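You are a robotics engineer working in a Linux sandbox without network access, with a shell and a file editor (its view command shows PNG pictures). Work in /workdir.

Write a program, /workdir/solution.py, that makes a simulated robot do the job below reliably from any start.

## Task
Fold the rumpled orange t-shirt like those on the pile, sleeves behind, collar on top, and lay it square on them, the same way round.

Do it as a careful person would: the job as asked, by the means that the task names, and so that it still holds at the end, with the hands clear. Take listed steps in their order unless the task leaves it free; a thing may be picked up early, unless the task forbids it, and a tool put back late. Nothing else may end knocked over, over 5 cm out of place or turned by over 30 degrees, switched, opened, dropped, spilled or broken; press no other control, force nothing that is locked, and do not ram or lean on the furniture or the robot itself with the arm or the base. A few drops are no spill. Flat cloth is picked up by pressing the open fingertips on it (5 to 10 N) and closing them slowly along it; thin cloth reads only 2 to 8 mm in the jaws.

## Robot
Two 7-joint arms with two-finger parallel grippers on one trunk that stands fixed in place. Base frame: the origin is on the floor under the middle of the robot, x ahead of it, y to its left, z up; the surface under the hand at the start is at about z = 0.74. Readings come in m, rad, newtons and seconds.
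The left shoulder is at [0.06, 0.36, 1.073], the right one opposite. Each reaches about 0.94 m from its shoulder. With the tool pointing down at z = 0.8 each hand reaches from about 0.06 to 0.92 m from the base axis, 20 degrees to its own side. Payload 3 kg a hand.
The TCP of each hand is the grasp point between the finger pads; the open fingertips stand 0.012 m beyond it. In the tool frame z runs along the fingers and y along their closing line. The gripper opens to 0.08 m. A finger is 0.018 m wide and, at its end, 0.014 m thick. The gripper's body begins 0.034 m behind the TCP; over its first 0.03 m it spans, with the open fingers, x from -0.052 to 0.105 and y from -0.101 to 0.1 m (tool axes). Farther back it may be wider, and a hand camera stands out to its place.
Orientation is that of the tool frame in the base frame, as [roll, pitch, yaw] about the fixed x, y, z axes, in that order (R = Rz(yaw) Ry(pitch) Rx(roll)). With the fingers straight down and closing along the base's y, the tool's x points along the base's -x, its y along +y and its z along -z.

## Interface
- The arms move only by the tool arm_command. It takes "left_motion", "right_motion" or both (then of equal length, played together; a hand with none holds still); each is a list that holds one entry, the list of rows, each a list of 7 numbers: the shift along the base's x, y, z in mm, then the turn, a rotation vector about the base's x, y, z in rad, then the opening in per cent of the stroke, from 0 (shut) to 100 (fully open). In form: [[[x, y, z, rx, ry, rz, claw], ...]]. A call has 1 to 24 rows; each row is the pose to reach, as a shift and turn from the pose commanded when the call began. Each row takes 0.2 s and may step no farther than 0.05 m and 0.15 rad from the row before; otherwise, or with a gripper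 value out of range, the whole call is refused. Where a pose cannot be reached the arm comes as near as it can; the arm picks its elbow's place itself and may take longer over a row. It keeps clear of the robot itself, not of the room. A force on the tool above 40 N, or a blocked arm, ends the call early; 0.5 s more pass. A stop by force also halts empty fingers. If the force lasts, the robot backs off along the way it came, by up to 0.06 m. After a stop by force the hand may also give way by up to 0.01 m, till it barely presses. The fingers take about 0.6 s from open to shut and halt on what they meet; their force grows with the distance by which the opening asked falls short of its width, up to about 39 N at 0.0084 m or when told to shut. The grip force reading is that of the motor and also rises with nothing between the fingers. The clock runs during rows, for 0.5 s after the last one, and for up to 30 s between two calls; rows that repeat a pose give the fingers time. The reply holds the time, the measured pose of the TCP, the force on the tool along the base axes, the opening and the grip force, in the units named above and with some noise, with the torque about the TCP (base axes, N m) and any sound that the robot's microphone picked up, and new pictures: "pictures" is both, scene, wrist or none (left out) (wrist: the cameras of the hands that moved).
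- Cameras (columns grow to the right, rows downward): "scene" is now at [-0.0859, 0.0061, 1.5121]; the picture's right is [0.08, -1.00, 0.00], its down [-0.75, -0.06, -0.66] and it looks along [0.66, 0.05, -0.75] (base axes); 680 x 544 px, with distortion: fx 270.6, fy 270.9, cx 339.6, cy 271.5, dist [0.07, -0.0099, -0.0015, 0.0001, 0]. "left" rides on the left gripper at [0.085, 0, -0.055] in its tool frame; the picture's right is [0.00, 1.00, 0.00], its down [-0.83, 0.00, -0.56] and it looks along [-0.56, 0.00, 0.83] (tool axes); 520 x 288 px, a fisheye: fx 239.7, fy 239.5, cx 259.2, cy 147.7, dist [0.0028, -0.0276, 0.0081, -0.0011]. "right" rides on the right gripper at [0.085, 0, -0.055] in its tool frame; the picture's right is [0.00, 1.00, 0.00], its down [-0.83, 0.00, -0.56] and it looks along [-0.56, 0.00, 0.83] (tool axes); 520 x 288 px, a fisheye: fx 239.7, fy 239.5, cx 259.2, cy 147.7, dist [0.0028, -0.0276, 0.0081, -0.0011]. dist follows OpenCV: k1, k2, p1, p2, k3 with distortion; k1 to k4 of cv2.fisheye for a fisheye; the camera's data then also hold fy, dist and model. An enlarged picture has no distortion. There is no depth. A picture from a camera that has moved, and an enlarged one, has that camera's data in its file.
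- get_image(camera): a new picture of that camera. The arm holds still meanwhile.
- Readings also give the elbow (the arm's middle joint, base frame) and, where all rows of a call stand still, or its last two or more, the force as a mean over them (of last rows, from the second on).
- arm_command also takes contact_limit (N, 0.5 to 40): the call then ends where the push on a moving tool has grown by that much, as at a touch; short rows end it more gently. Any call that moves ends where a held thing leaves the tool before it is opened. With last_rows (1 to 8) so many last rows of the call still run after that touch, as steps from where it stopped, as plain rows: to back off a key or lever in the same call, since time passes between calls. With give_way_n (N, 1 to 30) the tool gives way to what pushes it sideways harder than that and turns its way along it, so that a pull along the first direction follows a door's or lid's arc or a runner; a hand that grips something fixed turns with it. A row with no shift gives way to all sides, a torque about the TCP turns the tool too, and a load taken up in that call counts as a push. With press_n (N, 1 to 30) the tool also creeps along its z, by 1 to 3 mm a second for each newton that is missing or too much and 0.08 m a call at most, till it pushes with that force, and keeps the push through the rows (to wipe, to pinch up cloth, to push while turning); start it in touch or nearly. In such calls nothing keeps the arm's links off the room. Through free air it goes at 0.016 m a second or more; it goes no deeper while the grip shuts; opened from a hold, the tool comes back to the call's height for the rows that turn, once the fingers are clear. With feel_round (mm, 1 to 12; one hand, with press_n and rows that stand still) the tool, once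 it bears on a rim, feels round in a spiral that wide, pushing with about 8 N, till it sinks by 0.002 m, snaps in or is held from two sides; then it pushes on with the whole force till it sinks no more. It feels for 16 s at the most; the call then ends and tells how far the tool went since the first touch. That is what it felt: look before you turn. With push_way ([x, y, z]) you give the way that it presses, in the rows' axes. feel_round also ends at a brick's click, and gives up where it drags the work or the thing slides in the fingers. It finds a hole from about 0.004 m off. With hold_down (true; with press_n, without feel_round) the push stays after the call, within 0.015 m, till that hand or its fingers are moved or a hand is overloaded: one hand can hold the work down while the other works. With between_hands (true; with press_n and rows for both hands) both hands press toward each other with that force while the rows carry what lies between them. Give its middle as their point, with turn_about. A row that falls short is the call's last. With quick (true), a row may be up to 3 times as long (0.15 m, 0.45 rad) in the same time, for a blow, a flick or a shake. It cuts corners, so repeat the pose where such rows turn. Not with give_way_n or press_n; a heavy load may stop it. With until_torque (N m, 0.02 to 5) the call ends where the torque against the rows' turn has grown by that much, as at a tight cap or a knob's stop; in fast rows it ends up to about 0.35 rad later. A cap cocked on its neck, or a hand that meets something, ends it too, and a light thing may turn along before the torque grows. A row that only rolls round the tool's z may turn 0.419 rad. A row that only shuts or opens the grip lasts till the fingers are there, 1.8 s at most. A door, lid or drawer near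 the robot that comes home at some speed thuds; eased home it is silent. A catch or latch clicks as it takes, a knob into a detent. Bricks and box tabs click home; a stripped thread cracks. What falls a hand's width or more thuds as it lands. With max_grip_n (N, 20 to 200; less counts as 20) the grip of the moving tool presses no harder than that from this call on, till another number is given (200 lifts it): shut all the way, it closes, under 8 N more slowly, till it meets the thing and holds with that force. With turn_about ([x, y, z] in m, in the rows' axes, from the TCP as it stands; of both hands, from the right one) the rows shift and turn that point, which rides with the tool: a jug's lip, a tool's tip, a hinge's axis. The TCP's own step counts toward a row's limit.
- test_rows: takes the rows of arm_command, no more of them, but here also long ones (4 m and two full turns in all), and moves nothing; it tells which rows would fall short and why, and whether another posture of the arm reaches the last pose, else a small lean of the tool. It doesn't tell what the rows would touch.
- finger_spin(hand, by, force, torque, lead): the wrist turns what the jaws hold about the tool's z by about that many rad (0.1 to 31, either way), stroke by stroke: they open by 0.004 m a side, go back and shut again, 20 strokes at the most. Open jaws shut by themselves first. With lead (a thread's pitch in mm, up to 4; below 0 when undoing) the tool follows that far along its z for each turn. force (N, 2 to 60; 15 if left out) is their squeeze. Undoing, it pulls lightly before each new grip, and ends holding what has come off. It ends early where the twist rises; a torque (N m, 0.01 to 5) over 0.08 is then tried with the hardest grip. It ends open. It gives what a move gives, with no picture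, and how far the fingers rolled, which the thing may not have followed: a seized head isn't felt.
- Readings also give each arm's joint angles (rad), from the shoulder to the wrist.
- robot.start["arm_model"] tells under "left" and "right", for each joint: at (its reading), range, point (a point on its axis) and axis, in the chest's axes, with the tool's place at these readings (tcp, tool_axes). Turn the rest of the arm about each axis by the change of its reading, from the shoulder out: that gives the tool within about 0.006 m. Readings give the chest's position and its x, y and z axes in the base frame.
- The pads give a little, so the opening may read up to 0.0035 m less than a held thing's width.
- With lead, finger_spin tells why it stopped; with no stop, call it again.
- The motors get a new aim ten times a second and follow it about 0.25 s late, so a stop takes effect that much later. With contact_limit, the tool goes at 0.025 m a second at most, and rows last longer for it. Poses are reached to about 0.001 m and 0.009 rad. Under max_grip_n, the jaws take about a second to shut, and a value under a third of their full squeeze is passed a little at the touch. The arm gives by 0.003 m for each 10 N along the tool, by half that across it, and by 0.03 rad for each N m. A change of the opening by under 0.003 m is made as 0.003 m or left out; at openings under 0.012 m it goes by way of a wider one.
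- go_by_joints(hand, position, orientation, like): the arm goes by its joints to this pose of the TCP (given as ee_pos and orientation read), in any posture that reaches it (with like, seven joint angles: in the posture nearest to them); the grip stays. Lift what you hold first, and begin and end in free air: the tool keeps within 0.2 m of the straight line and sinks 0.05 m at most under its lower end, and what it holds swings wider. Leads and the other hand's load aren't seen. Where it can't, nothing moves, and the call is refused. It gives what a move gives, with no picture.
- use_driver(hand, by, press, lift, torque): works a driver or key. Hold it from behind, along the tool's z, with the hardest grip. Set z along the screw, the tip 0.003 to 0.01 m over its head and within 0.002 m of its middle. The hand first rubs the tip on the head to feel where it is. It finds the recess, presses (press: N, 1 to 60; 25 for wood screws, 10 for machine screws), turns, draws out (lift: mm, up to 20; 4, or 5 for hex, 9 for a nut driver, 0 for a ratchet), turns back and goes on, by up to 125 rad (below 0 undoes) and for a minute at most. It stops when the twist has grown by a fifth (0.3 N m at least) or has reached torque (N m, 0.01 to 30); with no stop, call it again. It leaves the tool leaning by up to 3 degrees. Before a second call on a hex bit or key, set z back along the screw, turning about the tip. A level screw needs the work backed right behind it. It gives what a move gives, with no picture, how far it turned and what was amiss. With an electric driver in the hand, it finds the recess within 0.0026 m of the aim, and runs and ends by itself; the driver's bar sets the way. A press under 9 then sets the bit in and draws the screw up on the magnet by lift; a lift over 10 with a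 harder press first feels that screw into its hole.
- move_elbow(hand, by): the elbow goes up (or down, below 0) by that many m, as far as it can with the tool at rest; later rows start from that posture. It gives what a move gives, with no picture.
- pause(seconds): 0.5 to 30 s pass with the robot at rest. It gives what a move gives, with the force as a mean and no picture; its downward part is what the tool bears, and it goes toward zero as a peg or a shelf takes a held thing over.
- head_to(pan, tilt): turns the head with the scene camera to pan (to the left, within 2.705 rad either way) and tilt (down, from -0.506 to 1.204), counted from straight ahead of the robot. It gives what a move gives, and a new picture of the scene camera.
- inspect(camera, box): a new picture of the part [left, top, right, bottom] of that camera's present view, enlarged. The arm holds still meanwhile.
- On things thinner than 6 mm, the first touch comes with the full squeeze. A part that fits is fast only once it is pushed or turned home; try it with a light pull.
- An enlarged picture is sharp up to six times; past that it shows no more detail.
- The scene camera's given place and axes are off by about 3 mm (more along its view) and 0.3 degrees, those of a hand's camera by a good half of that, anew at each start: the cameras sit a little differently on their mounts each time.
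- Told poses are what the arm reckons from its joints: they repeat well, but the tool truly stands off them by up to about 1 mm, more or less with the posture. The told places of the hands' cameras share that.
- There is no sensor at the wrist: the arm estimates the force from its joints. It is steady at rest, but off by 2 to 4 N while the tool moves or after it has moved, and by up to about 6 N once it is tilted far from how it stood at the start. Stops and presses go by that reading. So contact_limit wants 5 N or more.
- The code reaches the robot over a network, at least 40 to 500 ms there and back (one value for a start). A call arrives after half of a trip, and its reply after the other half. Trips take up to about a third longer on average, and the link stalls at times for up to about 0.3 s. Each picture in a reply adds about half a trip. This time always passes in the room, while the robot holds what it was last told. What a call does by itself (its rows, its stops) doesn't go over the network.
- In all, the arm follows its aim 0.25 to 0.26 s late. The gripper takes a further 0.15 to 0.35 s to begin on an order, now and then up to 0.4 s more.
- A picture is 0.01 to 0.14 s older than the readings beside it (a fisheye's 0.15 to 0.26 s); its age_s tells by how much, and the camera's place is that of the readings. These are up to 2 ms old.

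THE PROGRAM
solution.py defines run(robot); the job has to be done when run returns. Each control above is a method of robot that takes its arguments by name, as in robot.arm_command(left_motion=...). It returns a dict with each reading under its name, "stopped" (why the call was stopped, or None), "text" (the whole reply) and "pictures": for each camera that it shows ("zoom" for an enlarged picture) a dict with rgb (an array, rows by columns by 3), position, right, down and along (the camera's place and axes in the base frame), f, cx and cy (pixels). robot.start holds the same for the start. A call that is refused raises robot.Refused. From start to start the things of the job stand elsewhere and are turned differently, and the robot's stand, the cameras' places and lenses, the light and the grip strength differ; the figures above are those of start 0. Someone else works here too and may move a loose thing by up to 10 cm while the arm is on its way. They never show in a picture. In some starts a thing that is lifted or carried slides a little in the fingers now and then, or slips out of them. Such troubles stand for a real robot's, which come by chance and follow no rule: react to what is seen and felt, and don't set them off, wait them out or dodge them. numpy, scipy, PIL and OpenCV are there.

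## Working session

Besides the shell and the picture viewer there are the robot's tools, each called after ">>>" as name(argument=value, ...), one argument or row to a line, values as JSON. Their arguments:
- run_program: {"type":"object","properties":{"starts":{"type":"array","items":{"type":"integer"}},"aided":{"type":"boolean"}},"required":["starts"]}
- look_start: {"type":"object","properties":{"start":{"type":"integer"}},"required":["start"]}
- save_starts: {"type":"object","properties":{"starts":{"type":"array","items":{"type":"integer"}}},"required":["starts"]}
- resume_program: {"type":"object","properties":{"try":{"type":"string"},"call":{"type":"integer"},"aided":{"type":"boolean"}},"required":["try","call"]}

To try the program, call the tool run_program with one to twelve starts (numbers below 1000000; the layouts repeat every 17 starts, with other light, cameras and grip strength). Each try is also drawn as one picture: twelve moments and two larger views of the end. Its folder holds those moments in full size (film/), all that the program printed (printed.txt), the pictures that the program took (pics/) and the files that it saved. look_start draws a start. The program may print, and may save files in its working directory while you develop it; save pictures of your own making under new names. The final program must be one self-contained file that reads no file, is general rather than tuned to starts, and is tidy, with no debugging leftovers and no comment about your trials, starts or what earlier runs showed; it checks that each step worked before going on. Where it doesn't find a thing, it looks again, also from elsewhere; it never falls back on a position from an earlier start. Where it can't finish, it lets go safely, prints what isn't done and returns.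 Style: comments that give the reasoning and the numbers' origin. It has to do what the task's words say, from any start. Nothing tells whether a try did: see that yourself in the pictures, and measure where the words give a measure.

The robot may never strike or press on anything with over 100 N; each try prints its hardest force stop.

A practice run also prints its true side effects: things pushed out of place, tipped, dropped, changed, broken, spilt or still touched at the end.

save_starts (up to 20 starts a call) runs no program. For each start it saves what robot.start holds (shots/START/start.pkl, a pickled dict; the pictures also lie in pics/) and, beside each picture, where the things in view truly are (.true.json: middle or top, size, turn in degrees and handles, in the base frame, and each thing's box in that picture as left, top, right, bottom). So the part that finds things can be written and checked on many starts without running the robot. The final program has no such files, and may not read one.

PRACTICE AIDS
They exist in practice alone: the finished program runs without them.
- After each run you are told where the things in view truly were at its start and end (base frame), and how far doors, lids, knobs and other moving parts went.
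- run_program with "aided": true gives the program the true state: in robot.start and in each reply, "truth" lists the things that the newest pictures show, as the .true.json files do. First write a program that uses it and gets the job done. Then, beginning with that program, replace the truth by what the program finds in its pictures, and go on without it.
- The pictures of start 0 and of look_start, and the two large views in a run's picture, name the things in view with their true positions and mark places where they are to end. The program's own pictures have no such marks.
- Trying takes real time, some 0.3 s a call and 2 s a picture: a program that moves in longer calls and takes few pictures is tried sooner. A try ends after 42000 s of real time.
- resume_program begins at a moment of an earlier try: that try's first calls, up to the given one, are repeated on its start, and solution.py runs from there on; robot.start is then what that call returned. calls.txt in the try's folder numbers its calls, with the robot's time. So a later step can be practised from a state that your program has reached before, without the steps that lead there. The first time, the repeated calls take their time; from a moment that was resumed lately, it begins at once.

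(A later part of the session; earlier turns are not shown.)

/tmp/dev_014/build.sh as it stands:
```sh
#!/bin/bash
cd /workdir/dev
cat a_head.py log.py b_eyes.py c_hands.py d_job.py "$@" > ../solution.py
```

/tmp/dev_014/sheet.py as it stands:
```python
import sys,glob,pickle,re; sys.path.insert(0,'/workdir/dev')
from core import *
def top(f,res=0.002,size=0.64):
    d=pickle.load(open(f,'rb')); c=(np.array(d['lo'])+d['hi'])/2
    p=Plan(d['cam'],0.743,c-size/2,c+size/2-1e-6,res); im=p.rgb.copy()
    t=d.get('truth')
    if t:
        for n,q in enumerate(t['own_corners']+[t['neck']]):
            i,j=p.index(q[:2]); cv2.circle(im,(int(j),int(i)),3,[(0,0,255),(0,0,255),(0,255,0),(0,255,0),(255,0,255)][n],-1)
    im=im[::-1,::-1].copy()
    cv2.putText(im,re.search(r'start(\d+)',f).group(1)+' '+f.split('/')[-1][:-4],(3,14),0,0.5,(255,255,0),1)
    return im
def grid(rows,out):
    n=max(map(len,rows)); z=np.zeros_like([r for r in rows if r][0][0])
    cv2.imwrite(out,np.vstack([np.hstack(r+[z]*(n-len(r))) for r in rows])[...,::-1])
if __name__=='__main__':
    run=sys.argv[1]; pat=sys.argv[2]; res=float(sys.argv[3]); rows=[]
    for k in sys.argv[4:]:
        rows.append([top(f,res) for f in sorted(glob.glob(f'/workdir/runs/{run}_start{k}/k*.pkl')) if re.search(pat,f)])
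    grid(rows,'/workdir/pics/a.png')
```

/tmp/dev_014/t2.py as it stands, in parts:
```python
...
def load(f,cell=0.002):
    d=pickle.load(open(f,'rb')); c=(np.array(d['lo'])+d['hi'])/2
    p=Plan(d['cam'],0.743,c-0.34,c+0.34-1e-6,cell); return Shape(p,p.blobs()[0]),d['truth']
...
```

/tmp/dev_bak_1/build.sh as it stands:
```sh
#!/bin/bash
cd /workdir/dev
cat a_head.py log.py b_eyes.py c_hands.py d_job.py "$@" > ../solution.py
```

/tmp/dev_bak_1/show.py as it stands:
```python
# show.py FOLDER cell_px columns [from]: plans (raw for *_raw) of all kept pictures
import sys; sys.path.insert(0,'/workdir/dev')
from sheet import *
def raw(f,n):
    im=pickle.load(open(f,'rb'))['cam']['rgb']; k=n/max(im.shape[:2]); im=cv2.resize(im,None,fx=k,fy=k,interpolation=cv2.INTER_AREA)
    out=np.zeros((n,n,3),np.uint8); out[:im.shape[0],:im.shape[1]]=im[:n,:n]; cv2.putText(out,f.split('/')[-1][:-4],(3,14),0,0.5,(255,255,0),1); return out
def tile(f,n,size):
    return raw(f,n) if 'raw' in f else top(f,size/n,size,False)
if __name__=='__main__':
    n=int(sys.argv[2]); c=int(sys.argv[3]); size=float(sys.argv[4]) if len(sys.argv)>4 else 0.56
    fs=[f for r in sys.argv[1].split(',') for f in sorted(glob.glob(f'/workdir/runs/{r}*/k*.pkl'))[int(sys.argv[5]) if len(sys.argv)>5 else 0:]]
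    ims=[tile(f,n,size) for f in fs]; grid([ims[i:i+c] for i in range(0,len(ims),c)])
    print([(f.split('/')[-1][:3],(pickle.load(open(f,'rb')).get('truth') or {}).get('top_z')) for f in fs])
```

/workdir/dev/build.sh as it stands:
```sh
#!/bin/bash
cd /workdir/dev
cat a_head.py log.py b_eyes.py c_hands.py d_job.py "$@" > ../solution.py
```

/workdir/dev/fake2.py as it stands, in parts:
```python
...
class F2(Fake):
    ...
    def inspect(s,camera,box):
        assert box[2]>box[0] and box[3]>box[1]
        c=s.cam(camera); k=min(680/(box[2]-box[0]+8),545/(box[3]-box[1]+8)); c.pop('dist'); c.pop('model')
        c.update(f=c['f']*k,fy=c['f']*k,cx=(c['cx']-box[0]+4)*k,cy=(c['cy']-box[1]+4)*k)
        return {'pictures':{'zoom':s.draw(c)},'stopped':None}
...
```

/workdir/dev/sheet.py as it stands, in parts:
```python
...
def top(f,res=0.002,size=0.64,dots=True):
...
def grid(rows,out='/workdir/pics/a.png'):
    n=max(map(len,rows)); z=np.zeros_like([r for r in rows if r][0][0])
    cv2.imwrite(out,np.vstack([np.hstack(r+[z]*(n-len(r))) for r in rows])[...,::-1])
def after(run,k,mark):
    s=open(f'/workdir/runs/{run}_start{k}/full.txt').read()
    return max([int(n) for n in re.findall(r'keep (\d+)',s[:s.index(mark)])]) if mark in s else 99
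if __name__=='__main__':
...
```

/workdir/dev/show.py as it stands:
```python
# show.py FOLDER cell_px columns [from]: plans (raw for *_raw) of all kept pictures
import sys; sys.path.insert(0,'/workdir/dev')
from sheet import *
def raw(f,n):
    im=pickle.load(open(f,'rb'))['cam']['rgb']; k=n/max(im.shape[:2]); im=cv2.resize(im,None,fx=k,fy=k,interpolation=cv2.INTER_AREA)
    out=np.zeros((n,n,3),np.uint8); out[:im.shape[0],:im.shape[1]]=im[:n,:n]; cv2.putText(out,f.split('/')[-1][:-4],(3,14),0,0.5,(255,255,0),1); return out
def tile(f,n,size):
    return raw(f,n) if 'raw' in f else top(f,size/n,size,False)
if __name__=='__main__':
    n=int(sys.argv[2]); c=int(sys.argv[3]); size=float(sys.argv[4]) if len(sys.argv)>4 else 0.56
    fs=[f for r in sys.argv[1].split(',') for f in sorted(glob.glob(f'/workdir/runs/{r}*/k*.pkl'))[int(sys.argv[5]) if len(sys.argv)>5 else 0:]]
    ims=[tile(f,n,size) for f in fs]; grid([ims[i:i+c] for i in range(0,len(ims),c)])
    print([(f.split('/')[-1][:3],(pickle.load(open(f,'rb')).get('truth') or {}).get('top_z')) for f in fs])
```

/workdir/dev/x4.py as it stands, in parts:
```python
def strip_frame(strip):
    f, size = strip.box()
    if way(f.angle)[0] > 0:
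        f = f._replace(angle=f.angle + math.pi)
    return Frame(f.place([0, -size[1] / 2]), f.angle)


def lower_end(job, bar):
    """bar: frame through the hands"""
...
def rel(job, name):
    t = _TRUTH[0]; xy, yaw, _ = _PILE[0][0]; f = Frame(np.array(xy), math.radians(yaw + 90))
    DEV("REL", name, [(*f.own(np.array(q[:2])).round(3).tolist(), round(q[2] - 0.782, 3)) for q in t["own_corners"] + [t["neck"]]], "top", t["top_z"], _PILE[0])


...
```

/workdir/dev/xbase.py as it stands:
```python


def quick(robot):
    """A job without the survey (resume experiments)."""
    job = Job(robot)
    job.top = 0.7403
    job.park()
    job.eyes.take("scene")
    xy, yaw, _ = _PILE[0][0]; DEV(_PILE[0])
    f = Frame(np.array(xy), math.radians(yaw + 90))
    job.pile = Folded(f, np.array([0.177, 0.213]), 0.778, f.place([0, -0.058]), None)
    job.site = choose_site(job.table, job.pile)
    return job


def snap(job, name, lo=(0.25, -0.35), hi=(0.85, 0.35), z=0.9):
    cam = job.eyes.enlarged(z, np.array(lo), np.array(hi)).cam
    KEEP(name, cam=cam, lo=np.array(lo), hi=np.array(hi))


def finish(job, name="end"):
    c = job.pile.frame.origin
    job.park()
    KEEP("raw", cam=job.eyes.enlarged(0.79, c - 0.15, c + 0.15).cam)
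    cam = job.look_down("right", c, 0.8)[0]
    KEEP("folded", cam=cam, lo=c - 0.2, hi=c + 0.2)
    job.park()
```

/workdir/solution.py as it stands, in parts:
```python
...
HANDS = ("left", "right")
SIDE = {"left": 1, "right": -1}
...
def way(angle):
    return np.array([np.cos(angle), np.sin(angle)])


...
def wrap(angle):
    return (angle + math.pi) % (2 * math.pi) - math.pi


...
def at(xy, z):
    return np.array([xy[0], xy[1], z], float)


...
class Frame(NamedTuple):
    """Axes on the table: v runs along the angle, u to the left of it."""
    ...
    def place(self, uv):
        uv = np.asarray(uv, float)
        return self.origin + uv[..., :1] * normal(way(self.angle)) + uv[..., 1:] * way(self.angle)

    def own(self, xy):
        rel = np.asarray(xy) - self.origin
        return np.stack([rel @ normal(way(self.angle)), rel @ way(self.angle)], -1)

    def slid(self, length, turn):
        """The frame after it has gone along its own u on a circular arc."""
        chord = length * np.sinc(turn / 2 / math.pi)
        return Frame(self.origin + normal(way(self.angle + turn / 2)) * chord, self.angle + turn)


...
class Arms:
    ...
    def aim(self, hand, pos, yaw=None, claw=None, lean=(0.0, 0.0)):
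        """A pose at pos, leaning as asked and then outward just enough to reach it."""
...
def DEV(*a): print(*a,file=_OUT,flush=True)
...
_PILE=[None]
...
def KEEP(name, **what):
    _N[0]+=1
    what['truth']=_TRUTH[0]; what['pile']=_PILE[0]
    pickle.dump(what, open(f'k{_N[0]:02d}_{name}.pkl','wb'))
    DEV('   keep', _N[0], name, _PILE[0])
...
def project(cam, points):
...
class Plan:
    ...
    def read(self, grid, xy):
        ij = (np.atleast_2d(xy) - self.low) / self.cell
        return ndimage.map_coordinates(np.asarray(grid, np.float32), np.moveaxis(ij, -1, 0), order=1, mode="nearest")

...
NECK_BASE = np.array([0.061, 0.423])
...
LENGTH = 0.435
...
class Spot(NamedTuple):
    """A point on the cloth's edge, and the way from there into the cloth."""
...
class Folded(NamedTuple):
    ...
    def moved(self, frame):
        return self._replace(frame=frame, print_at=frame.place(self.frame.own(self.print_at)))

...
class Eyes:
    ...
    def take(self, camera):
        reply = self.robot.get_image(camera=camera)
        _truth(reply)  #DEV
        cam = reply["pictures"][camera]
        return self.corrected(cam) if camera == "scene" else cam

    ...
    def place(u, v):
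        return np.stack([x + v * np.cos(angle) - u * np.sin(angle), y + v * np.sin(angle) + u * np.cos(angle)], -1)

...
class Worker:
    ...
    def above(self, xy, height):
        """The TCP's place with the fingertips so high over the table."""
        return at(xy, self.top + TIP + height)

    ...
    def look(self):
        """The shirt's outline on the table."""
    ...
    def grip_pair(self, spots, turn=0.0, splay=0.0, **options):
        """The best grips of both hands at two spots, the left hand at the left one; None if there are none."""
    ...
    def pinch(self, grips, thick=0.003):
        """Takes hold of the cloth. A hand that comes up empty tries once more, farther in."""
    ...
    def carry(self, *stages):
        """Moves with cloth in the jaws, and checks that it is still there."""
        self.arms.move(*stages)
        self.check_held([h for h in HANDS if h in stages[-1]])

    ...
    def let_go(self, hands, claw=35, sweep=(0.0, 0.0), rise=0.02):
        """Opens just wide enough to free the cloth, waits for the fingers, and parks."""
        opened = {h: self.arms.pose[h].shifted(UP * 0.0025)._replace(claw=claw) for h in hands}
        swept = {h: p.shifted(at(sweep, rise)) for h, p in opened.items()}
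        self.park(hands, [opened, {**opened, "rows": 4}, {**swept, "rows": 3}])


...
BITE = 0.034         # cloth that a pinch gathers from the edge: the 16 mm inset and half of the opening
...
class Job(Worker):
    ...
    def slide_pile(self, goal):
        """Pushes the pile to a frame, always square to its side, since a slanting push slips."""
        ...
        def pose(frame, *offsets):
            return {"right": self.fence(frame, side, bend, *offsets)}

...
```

View /workdir/pics/a.png

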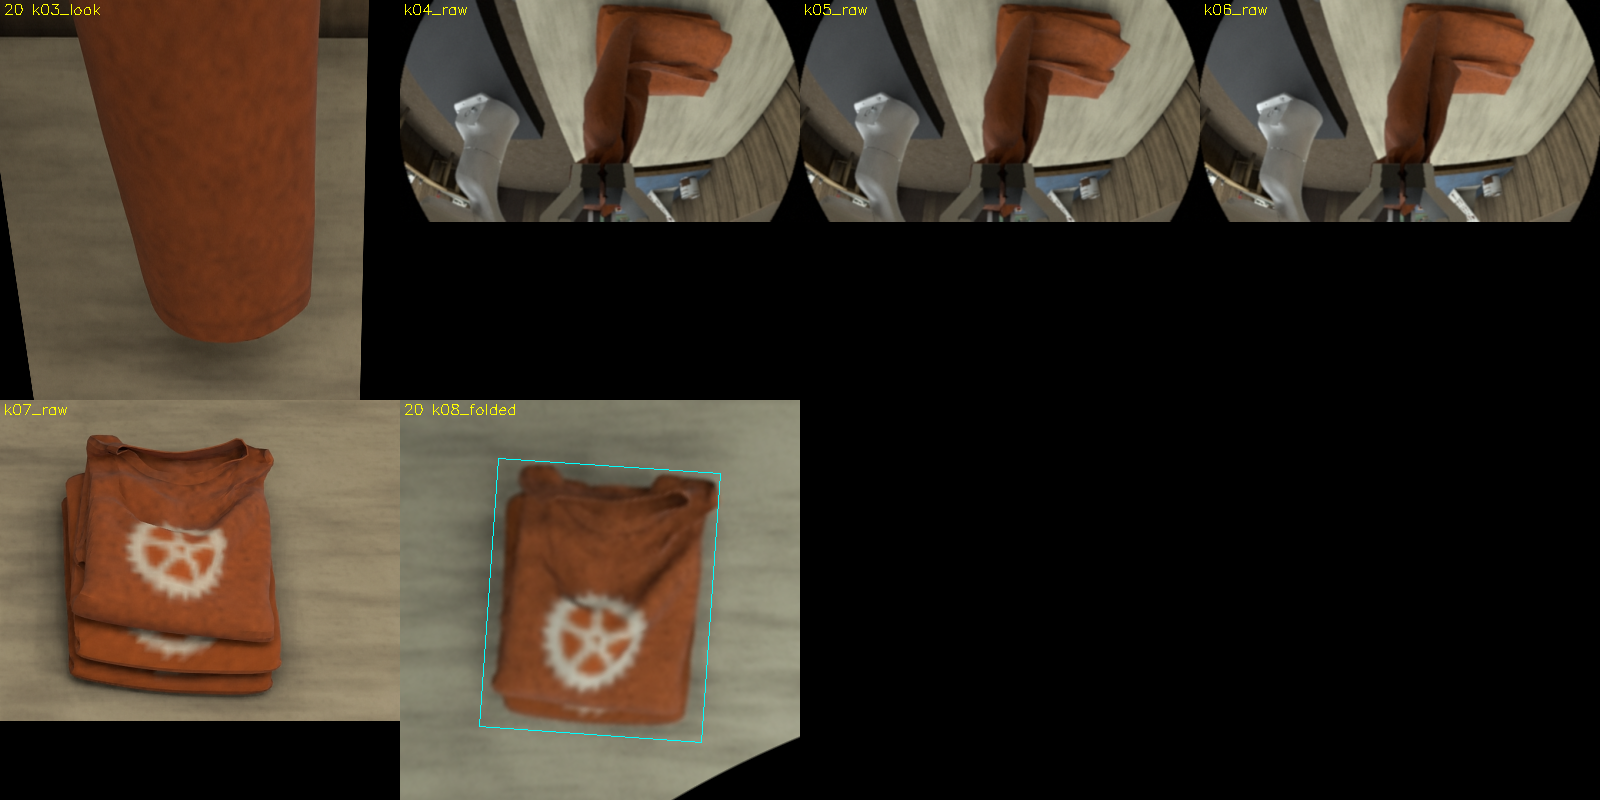

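```bash
cd /workdir/dev; cat > /tmp/c.py <<'E'
import sys; sys.path.insert(0,'/workdir/dev')
from show import *
ims=[]
for k in (17,18,19,20,21,22,24,26,27,28,33):
    fs=sorted(glob.glob(f'/workdir/runs/024_start{k}/k*.pkl')); nm=[f.split('/')[-1][4:-4] for f in fs]
    for i,f in enumerate(fs):
        if nm[i]=='hem' and nm[i+1]=='look':
            im=raw(fs[i+1],380); t=pickle.load(open(fs[i+1],'rb'))['truth']
            cv2.putText(im,f"{k} top {t['top_z']} neck {t['neck'][2]}",(3,34),0,0.55,(255,255,0),1); ims.append(im)
grid([ims[i:i+5] for i in range(0,len(ims),5)])
E
python3 /tmp/c.py
```

```text
(no output)
```

View /workdir/pics/a.png

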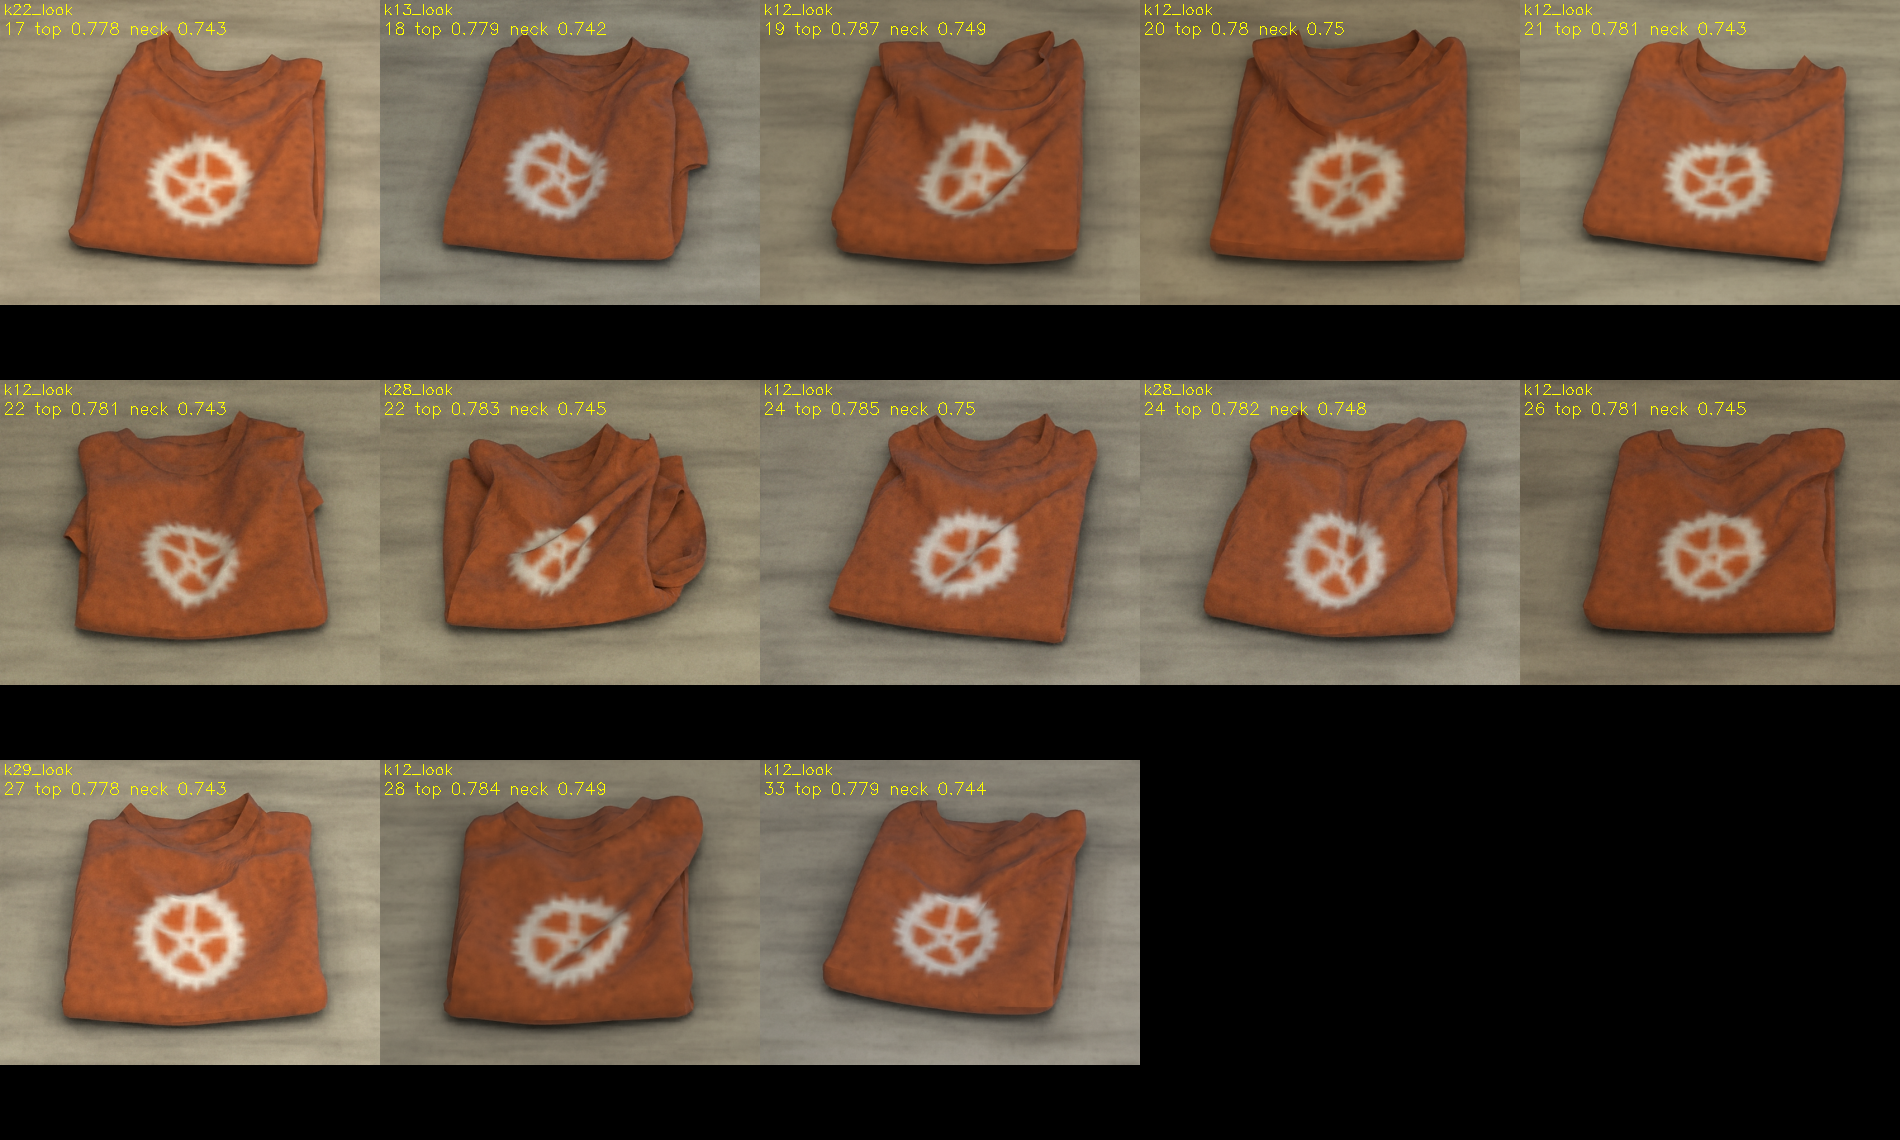

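```bash
cd /workdir/dev; cat > /tmp/d.py <<'E'
import re,numpy as np,glob
for f in sorted(glob.glob('/workdir/runs/024_*/full.txt')):
    L=open(f).read().split('\n')
    for i,l in enumerate(L):
        if l.startswith('half'):
            j=max(k for k in range(i) if L[k].startswith('   thickness'))
            n=next(x for x in L[j:] if x.startswith('['))
            ps=[np.array(eval(p)) for p in re.findall(r'\| [lr] (\[[^]]*\])',n)]; ys=[float(y) for y in re.findall(r'yaw=(\S+)',n)]
            if len(ps)<2: continue
            a=(ys[0]+ys[1])/2; d=ps[0]-ps[1]
            print(f[18:25],'dv(left-right)',round(d[0]*np.cos(a)+d[1]*np.sin(a),4),'du',round(-d[0]*np.sin(a)+d[1]*np.cos(a),4),l[:60],L[j][12:50])
E
python3 /tmp/d.py
cat > x5.py <<'E'


def run(robot):
    job = quick(robot)
    strip = job.look()
    frame = strip_frame(strip)
    arms = job.arms
    job.slide_pile(job.pile.frame.slid(0.21, 0.15))
    job.eyes.take("scene")
    xy, yaw, _ = _PILE[0][0]
    job.pile = pile = job.pile.moved(Frame(np.array(xy), math.radians(yaw + 90)))._replace(top=0.782)
    axis = Frame(frame.place([0, LENGTH]), frame.angle + math.pi)
    uv = axis.own(strip.rim)
    corners = uv[uv[:, 1] < 0.06, 0]
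    middle, half = (corners.min() + corners.max()) / 2, max(0.074, np.ptp(corners) / 2 - 0.018)
    vs = [uv[abs(uv[:, 0] - u) < 0.005, 1].min() for u in (middle + half, middle - half)]
    DEV("edge v", vs, middle, half)
    spots = [Spot(axis.place([u, np.mean(vs)]), way(axis.angle), False) for u in (middle + half, middle - half)]
    job.pinch(job.grip_pair(spots, askew=0.3), 0.007)
    here = Frame((arms.pose["left"].pos + arms.pose["right"].pos)[:2] / 2, axis.angle)
    yaw = {h: arms.pose[h].yaw - axis.angle for h in HANDS}
    target = Frame(pile.frame.origin, axis.angle + wrap(pile.frame.angle - axis.angle))
    rise = pile.top - job.top
    hang = 0.392
    S = dict(spread=0.0, splay=0.0, tilt=0.0)

    def line(f, u, v, height, back=0.0, over=0.0):
        return {h: arms.aim(h, job.above(f.place([u + SIDE[h] * (half + S["spread"] / 2), v + SIDE[h] * S["tilt"] / 2 * math.sin(over)]), height + SIDE[h] * S["tilt"] / 2 * math.cos(over)), yaw[h] + f.angle,
                            lean=way(yaw[h] + f.angle) * S["splay"] - way(f.angle) * back) for h in HANDS}
    up = line(here, 0, 0.25, hang + rise + 0.0)
    job.carry(line(here, 0, 0.03, 0.1), line(here, 0, 0.13, 0.28), up, {**up, "rows": 3})
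    c = here.place([0, 0.25])
    for s in (dict(), dict(spread=0.008), dict(spread=0.016), dict(spread=0.024), dict(spread=0.016, splay=0.25), dict(spread=0.016, splay=0.0, tilt=0.008)):
        S.update(s)
        up = line(here, 0, 0.25, hang + rise + 0.0)
        job.carry(up, {**up, "rows": 3})
        DEV("STATE", S)
        uv = project(job.eyes.scene, [at(c + [0, d], z) for d in (-0.15, 0.15) for z in (0.76, 1.22)])
        KEEP("raw", cam=robot.inspect(camera="scene", box=[int(v) for v in np.r_[uv.min(0), uv.max(0)]])["pictures"]["zoom"])
    S.update(spread=0.016, tilt=0.0)
    up = line(here, 0, 0.25, hang + rise + 0.03)
    job.carry(up, {**up, "rows": 3})
    du = -lower_end(job, Frame(here.place([0, 0.25]), here.angle))
    S.update(tilt=du * 0.4)
    over_pile = line(target, 0, 0.085, hang + rise + 0.025)
    job.carry(over_pile, {**over_pile, "rows": 3})
    rel(job, "hang")
    job.carry(*({**line(target, 0, v, rise + h), "step": 0.03} for v, h in [(0.075, 0.39), (-0.045, 0.33), (-0.09, 0.30), (-0.12, 0.22)]))
    rel(job, "drawn")
    land = 0.085
    radius = (NECK_BASE[1] - 0.01) / 2 - BITE
    arc = [line(target, 0, land - radius + radius * math.sin(t), rise + 0.022 + 0.15 * math.cos(t), 0.25 * math.sin(t), t) for t in np.linspace(0, math.pi / 2, 5)]
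    job.carry(*arc)
    rel(job, "landed")
    job.let_go(HANDS, sweep=way(target.angle) * 0.03)
    rel(job, "end")
    finish(job)
E
sed -n '1,/^def fold_onto_pile/p' x4.py | head -n -1 >> xbase.py; ./build.sh xbase.py x5.py; python3 -c "import ast;ast.parse(open('../solution.py').read())"
```

```text
start17 dv(left-right) -0.0069 du 0.149 half [-0.     0.043] 0.075 hem 0.0 0.284 fold 0.103 [0.0028,  {'left': 3.5, 'right': 4.4} {'left': 
start18 dv(left-right) -0.0053 du 0.1471 half [-0.002  0.041] 0.073 hem -0.005 0.282 fold 0.111 [0.00  {'left': 3.5, 'right': 3.9} {'left': 
start19 dv(left-right) 0.0008 du 0.143 half [0.008 0.036] 0.072 hem 0.003 0.284 fold 0.113 [0.0025,  {'left': 3.5, 'right': 2.9} {'left': 
start20 dv(left-right) 0.0002 du 0.1442 half [0.004 0.038] 0.072 hem -0.004 0.283 fold 0.103 [0.0024  {'left': 3.4, 'right': 4.2} {'left': 
start22 dv(left-right) -0.0125 du 0.1631 half [-0.004  0.054] 0.082 hem -0.014 0.285 fold 0.105 [0.00  {'left': 3.0, 'right': 3.3} {'left': 
start22 dv(left-right) -0.0127 du 0.1514 half [-0.011  0.053] 0.077 hem -0.035 0.289 fold 0.109 [0.00  {'left': 3.5, 'right': 2.9} {'left': 
start24 dv(left-right) -0.0052 du 0.1432 half [0.006 0.041] 0.072 hem 0.003 0.286 fold 0.105 [0.0026,  {'left': 3.2, 'right': 3.1} {'left': 
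start24 dv(left-right) 0.0002 du 0.151 half [-0.002  0.047] 0.075 hem -0.005 0.279 fold 0.098 [0.00  {'left': 3.2, 'right': 3.0} {'left': 
start26 dv(left-right) -0.0061 du 0.1615 half [0.    0.043] 0.08 hem -0.01 0.288 fold 0.107 [0.0027,   {'left': 2.8, 'right': 3.8} {'left': 
start27 dv(left-right) -0.0078 du 0.1559 half [-0.001  0.045] 0.079 hem -0.009 0.284 fold 0.104 [0.00  {'left': 3.6, 'right': 3.2} {'left': 
start33 dv(left-right) -0.0017 du 0.1519 half [-0.001  0.043] 0.076 hem -0.009 0.286 fold 0.116 [0.00  {'left': 3.4, 'right': 3.7} {'left': 
```

>>> resume_program(
  try="024_start20",
  call=74,
  aided=true,
)

```text
start 20: the program ran to its end; ended at 209 s after 36 calls; force stops 0; side effects: club pile was pushed out of place; picture: runs/027_start20/film.png
truly, at the start (base frame, m): orange t-shirt middle [0.481, 0.085, 0.768], its own corners (two of the hem, then the upper outer ends) [[0.483, 0.02, 0.742], [0.558, 0.074, 0.742], [0.574, 0.111, 0.741], [0.416, 0.018, 0.741]], the middle of its top edge [0.47, 0.186, 0.742], 20% lying open; folded orange t-shirt middle [0.452, -0.391, 0.771], turned -104.0 degrees; folded orange t-shirt middle [0.45, -0.39, 0.75], turned -106.0 degrees
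truly, at the end (base frame, m): orange t-shirt middle [0.493, -0.197, 0.794], its own corners (two of the hem, then the upper outer ends) [[0.575, -0.168, 0.79], [0.564, -0.254, 0.791], [0.541, -0.268, 0.792], [0.488, -0.091, 0.781]], the middle of its top edge [0.603, -0.216, 0.773], 29% lying open; folded orange t-shirt middle [0.486, -0.19, 0.771], turned -94.0 degrees; folded orange t-shirt middle [0.484, -0.191, 0.75], turned -94.0 degrees
```

```bash
cd /workdir/dev; grep -E "REL|lower|felt|folded|!!|thick|edge" ../runs/027_start20/full.txt | cut -c1-260;  grep -B2 STATE ../runs/027_start20/full.txt | cut -c1-330; python3 show.py 027 450 4 0.34 1
```

```text
edge v [np.float64(0.004825066815894899), np.float64(0.005888057083046916)] -0.00015954498151900948 0.074
   thickness {'left': 3.9, 'right': 3.8} {'left': 0.08, 'right': 0.09}
lower end u -0.018 width 0.186 z [0.061, 0.061, 0.064]
REL hang [(0.019, 0.113, 0.022), (-0.065, 0.14, 0.029), (-0.091, 0.112, 0.327), (0.096, 0.092, 0.287), (-0.003, 0.072, 0.42)] top 1.214 [([0.486, -0.19], -94.0, 0), ([0.484, -0.191], -94.0, 0)]
REL drawn [(0.033, 0.089, 0.014), (-0.063, 0.081, 0.019), (-0.087, -0.09, 0.13), (0.099, -0.103, 0.09), (-0.001, -0.133, 0.223)] top 1.016 [([0.486, -0.19], -94.0, 0), ([0.484, -0.191], -94.0, 0)]
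REL landed [(0.031, 0.089, 0.008), (-0.058, 0.082, 0.005), (-0.074, 0.06, 0.007), (0.099, -0.005, 0.0), (-0.003, 0.067, 0.03)] top 0.819 [([0.486, -0.19], -94.0, 0), ([0.484, -0.191], -94.0, 0)]
REL end [(0.028, 0.087, 0.008), (-0.058, 0.082, 0.009), (-0.074, 0.06, 0.01), (0.099, -0.005, -0.001), (-0.018, 0.119, -0.009)] top 0.819 [([0.486, -0.19], -94.0, 0), ([0.484, -0.191], -94.0, 0)]
   keep 10 folded [([0.486, -0.19], -94.0, 0), ([0.484, -0.191], -94.0, 0)]
[185s t=174.8] 4 rows   | l [0.6366, 0.1505, 1.1861] err=0 yaw=-1.56 lean=0.00 F=[0.3, 0.6, -0.4] gap=0.0035 g=7.7 q=[-0.7, 0.5, 1.4, 1.5, -0.5, 1.5, -0.9] | r [0.6403, 0.0026, 1.1858] err=1 yaw=1.59 lean=0.00 F=[0.8, 0.4, -1.1] gap=0.0031 g=9.4 q=[0.8, 0.5, -0.3, 1.2, 0.1, 1.6, -1.1]
      T [[0.656, 0.083, 0.775], [0.682, 0.021, 0.788], [0.663, -0.005, 1.087], [0.65, 0.167, 1.039]] [0.62, 0.075, 1.176] 0.09 1.187
STATE {'spread': 0.0, 'splay': 0.0, 'tilt': 0.0}
--
[200s t=176.4] 4 rows   | l [0.6365, 0.1548, 1.1859] err=0 yaw=-1.56 lean=0.00 F=[-0.1, -0.4, -0.2] gap=0.0035 g=7.3 q=[-0.7, 0.5, 1.4, 1.6, -0.5, 1.5, -0.9] | r [0.6403, -0.001, 1.1867] err=1 yaw=1.59 lean=0.00 F=[0.7, 1.9, -0.9] gap=0.0031 g=10.1 q=[0.8, 0.4, -0.3, 1.2, 0.1, 1.5, -1.1]
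      T [[0.658, 0.083, 0.776], [0.681, 0.024, 0.789], [0.664, -0.008, 1.089], [0.647, 0.169, 1.039]] [0.622, 0.075, 1.178] 0.09 1.191
STATE {'spread': 0.008, 'splay': 0.0, 'tilt': 0.0}
--
[223s t=178.7] 4 rows   | l [0.6362, 0.1588, 1.1859] err=0 yaw=-1.56 lean=0.00 F=[0.7, -2.1, 0.1] gap=0.0035 g=7.1 q=[-0.8, 0.5, 1.4, 1.6, -0.5, 1.5, -0.9] | r [0.6391, -0.0058, 1.1854] err=1 yaw=1.59 lean=0.00 F=[0.2, 2.3, 0.3] gap=0.0031 g=9.4 q=[0.8, 0.4, -0.3, 1.2, 0.1, 1.5, -1.1]
      T [[0.658, 0.087, 0.776], [0.683, 0.024, 0.789], [0.664, -0.011, 1.088], [0.647, 0.171, 1.039]] [0.623, 0.074, 1.177] 0.09 1.19
STATE {'spread': 0.016, 'splay': 0.0, 'tilt': 0.0}
--
[241s t=180.3] 4 rows   | l [0.6361, 0.1616, 1.1856] err=1 yaw=-1.56 lean=0.00 F=[0.2, -4.3, -1.1] gap=0.0035 g=7.3 q=[-0.8, 0.5, 1.4, 1.6, -0.5, 1.5, -0.9] | r [0.6402, -0.0091, 1.1853] err=1 yaw=1.59 lean=0.00 F=[0.3, 2.4, -0.7] gap=0.0031 g=9.7 q=[0.8, 0.4, -0.3, 1.2, 0.1, 1.5, -1.1]
      T [[0.66, 0.091, 0.776], [0.685, 0.026, 0.789], [0.665, -0.013, 1.088], [0.647, 0.173, 1.039]] [0.625, 0.074, 1.177] 0.09 1.189
STATE {'spread': 0.024, 'splay': 0.0, 'tilt': 0.0}
--
[259s t=182.1] 5 rows   | l [0.6363, 0.1593, 1.1864] err=1 yaw=-1.56 lean=0.25 F=[0.9, -0.7, -0.1] gap=0.0035 g=7.4 q=[-1.0, 0.5, 1.5, 1.7, -0.3, 1.3, -1.0] | r [0.64, -0.0059, 1.1864] err=1 yaw=1.59 lean=0.25 F=[2.4, -0.5, -1.4] gap=0.0031 g=10.0 q=[0.7, 0.3, -0.3, 1.4, 0.3, 1.3, -1.2]
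      T [[0.659, 0.085, 0.779], [0.678, 0.051, 0.79], [0.664, -0.005, 1.088], [0.647, 0.169, 1.042]] [0.624, 0.074, 1.177] 0.09 1.188
STATE {'spread': 0.016, 'splay': 0.25, 'tilt': 0.0}
--
[276s t=183.9] 5 rows   | l [0.6367, 0.1592, 1.1904] err=1 yaw=-1.56 lean=0.00 F=[0.7, -1.9, -0.9] gap=0.0035 g=7.5 q=[-0.8, 0.5, 1.4, 1.5, -0.4, 1.5, -0.9] | r [0.6402, -0.0046, 1.1821] err=1 yaw=1.59 lean=0.00 F=[1.6, 0.7, -0.7] gap=0.0031 g=9.4 q=[0.8, 0.4, -0.4, 1.2, 0.1, 1.5, -1.1]
      T [[0.661, 0.099, 0.779], [0.689, 0.015, 0.785], [0.667, -0.014, 1.083], [0.647, 0.178, 1.044]] [0.625, 0.074, 1.177] 0.08 1.189
STATE {'spread': 0.016, 'splay': 0.0, 'tilt': 0.008}
[('k02', 1.187), ('k03', 1.191), ('k04', 1.19), ('k05', 1.189), ('k06', 1.188), ('k07', 1.189), ('k08', 1.219), ('k09', 0.819), ('k10', 0.819)]
```

View /workdir/pics/a.png

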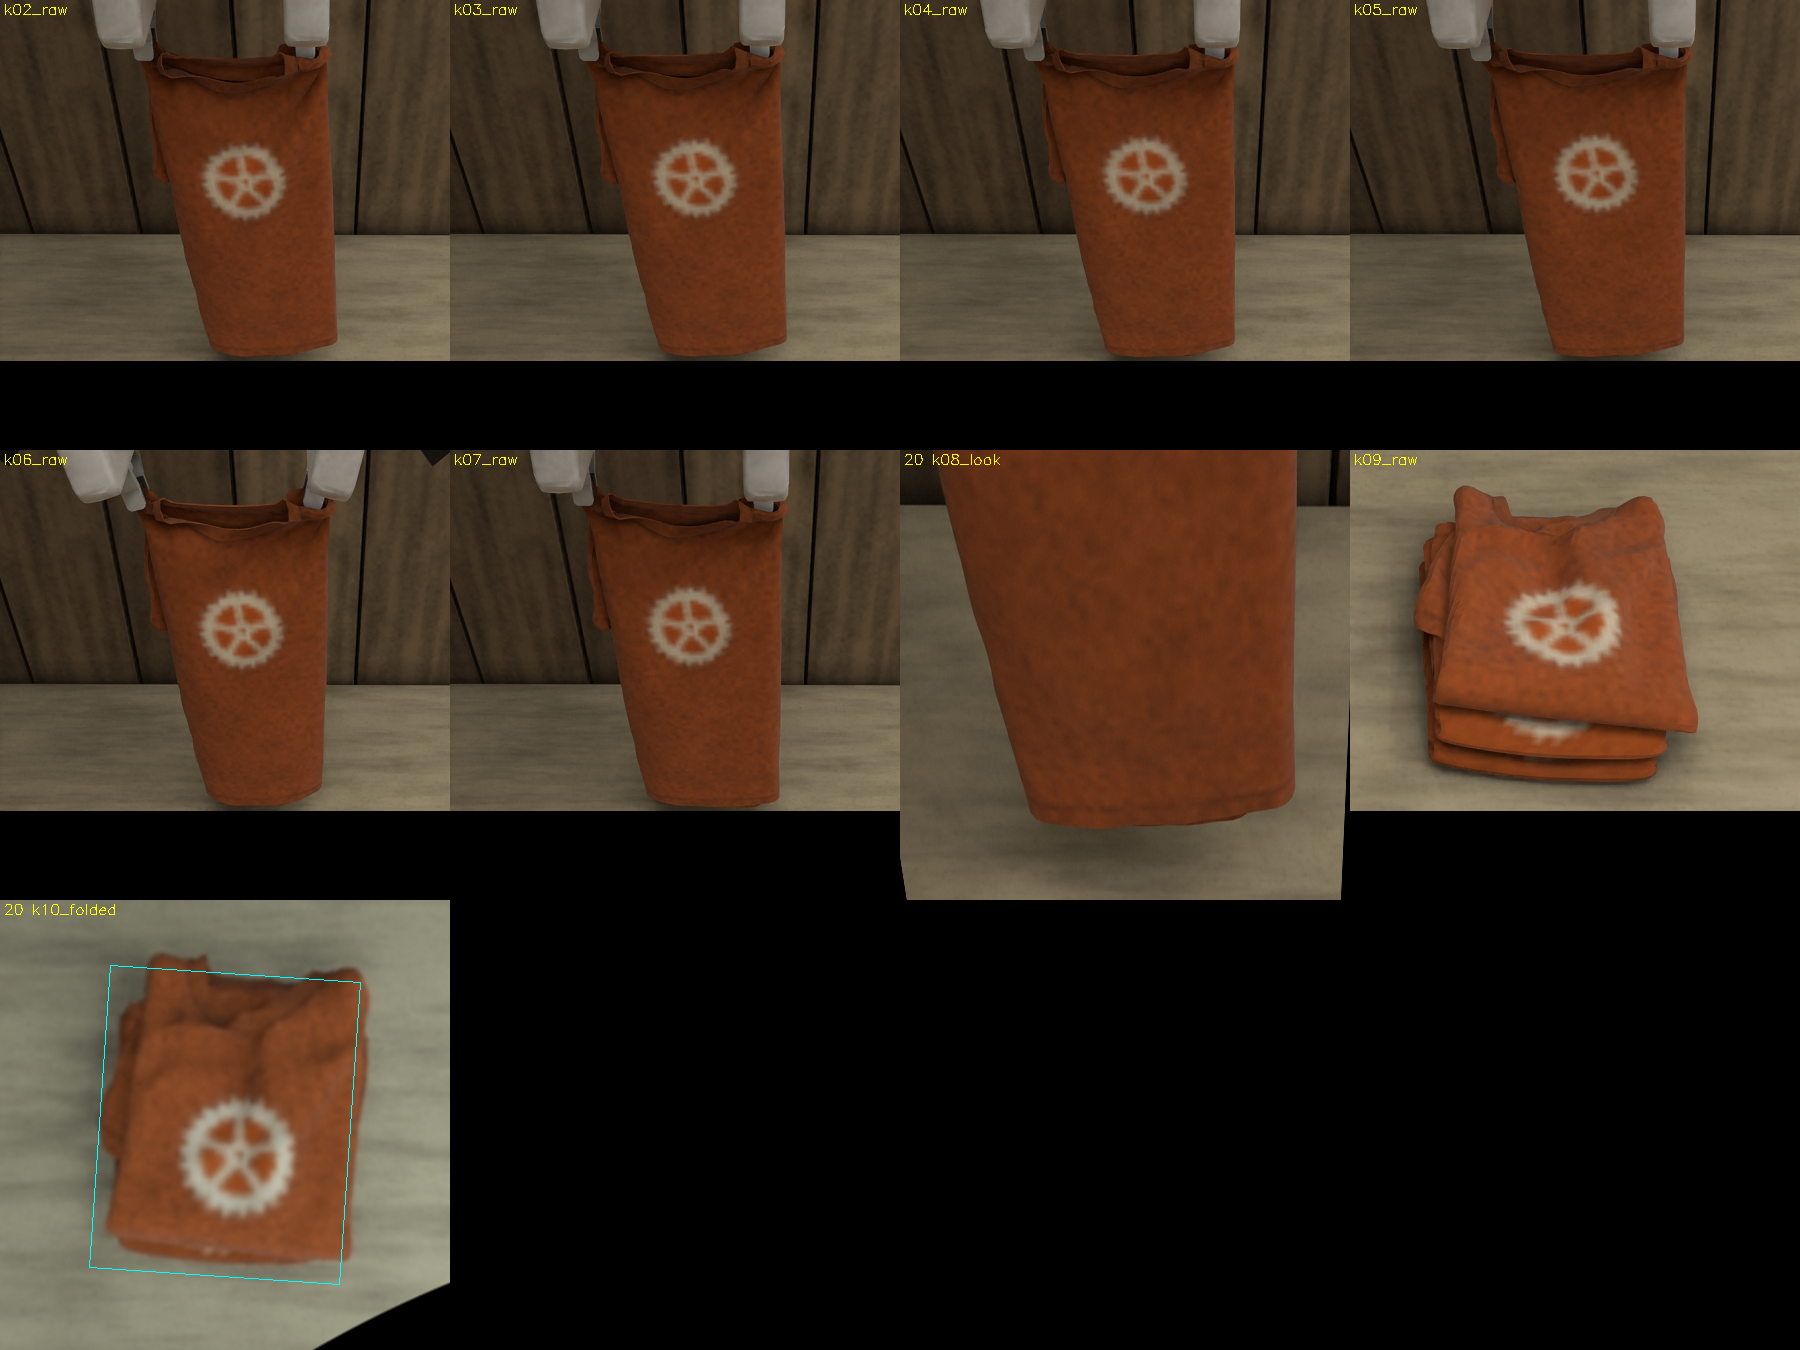

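```bash
cd /workdir/dev; grep -h "^strip" ../runs/024_*/full.txt; cat > /tmp/c.py <<'E'
import sys; sys.path.insert(0,'/workdir/dev')
from show import *
ims=[]
for k in (17,18,19,20,21,22,24,26,27,28,33):
    s=open(f'/workdir/runs/024_start{k}/full.txt').read()
    for m in re.finditer(r'\nstrip',s):
        n=int(re.findall(r'keep (\d+)',s[:m.start()])[-1])
        f=glob.glob(f'/workdir/runs/024_start{k}/k{n:02d}*.pkl')[0]
        ims.append(top(f,0.0009,0.5,True)[:,130:-130].copy()); cv2.putText(ims[-1],str(k),(3,20),0,0.7,(255,255,0),1)
grid([ims[i:i+6] for i in range(0,len(ims),6)][:2])
E
python3 /tmp/c.py
```

```text
strip [[78, 79, 83, 84, 83, 83, 88, 90], [85, 89, 93, 96, 95, 91, 96, 101]]
strip [[85, 89, 89, 87, 87, 86, 90, 92], [93, 95, 97, 96, 95, 91, 92, 93]]
strip [[80, 83, 87, 89, 88, 88, 89, 89], [90, 91, 91, 88, 89, 89, 87, 93]]
strip [[90, 93, 91, 87, 88, 88, 92, 96], [79, 81, 81, 81, 83, 83, 83, 82]]
strip [[91, 92, 93, 93, 92, 90, 93, 92], [83, 83, 82, 83, 83, 81, 80, 85]]
strip [[91, 93, 97, 101, 104, 106, 115, 117], [84, 86, 87, 88, 88, 83, 80, 77]]
strip [[75, 77, 80, 81, 81, 83, 92, 96], [101, 104, 106, 107, 105, 105, 105, 104]]
strip [[66, 73, 77, 80, 79, 77, 79, 83], [149, 138, 120, 84, 83, 93, 100, 106]]
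strip [[90, 93, 93, 92, 92, 91, 94, 95], [79, 80, 81, 82, 81, 80, 83, 85]]
strip [[88, 88, 90, 89, 89, 87, 89, 91], [84, 87, 87, 88, 86, 85, 88, 95]]
strip [[86, 87, 88, 90, 87, 87, 93, 98], [94, 96, 98, 98, 97, 98, 100, 99]]
strip [[79, 81, 85, 85, 86, 85, 89, 93], [89, 89, 88, 88, 89, 90, 92, 98]]
strip [[80, 84, 88, 90, 87, 87, 90, 90], [85, 87, 87, 88, 89, 90, 93, 98]]
strip [[91, 91, 91, 91, 90, 89, 94, 95], [88, 92, 96, 99, 99, 100, 100, 98]]
strip [[78, 83, 84, 86, 86, 87, 92, 95], [87, 86, 84, 85, 86, 84, 83, 91]]
strip [[79, 83, 88, 88, 88, 87, 90, 92], [89, 90, 89, 90, 85, 89, 92, 95]]
```

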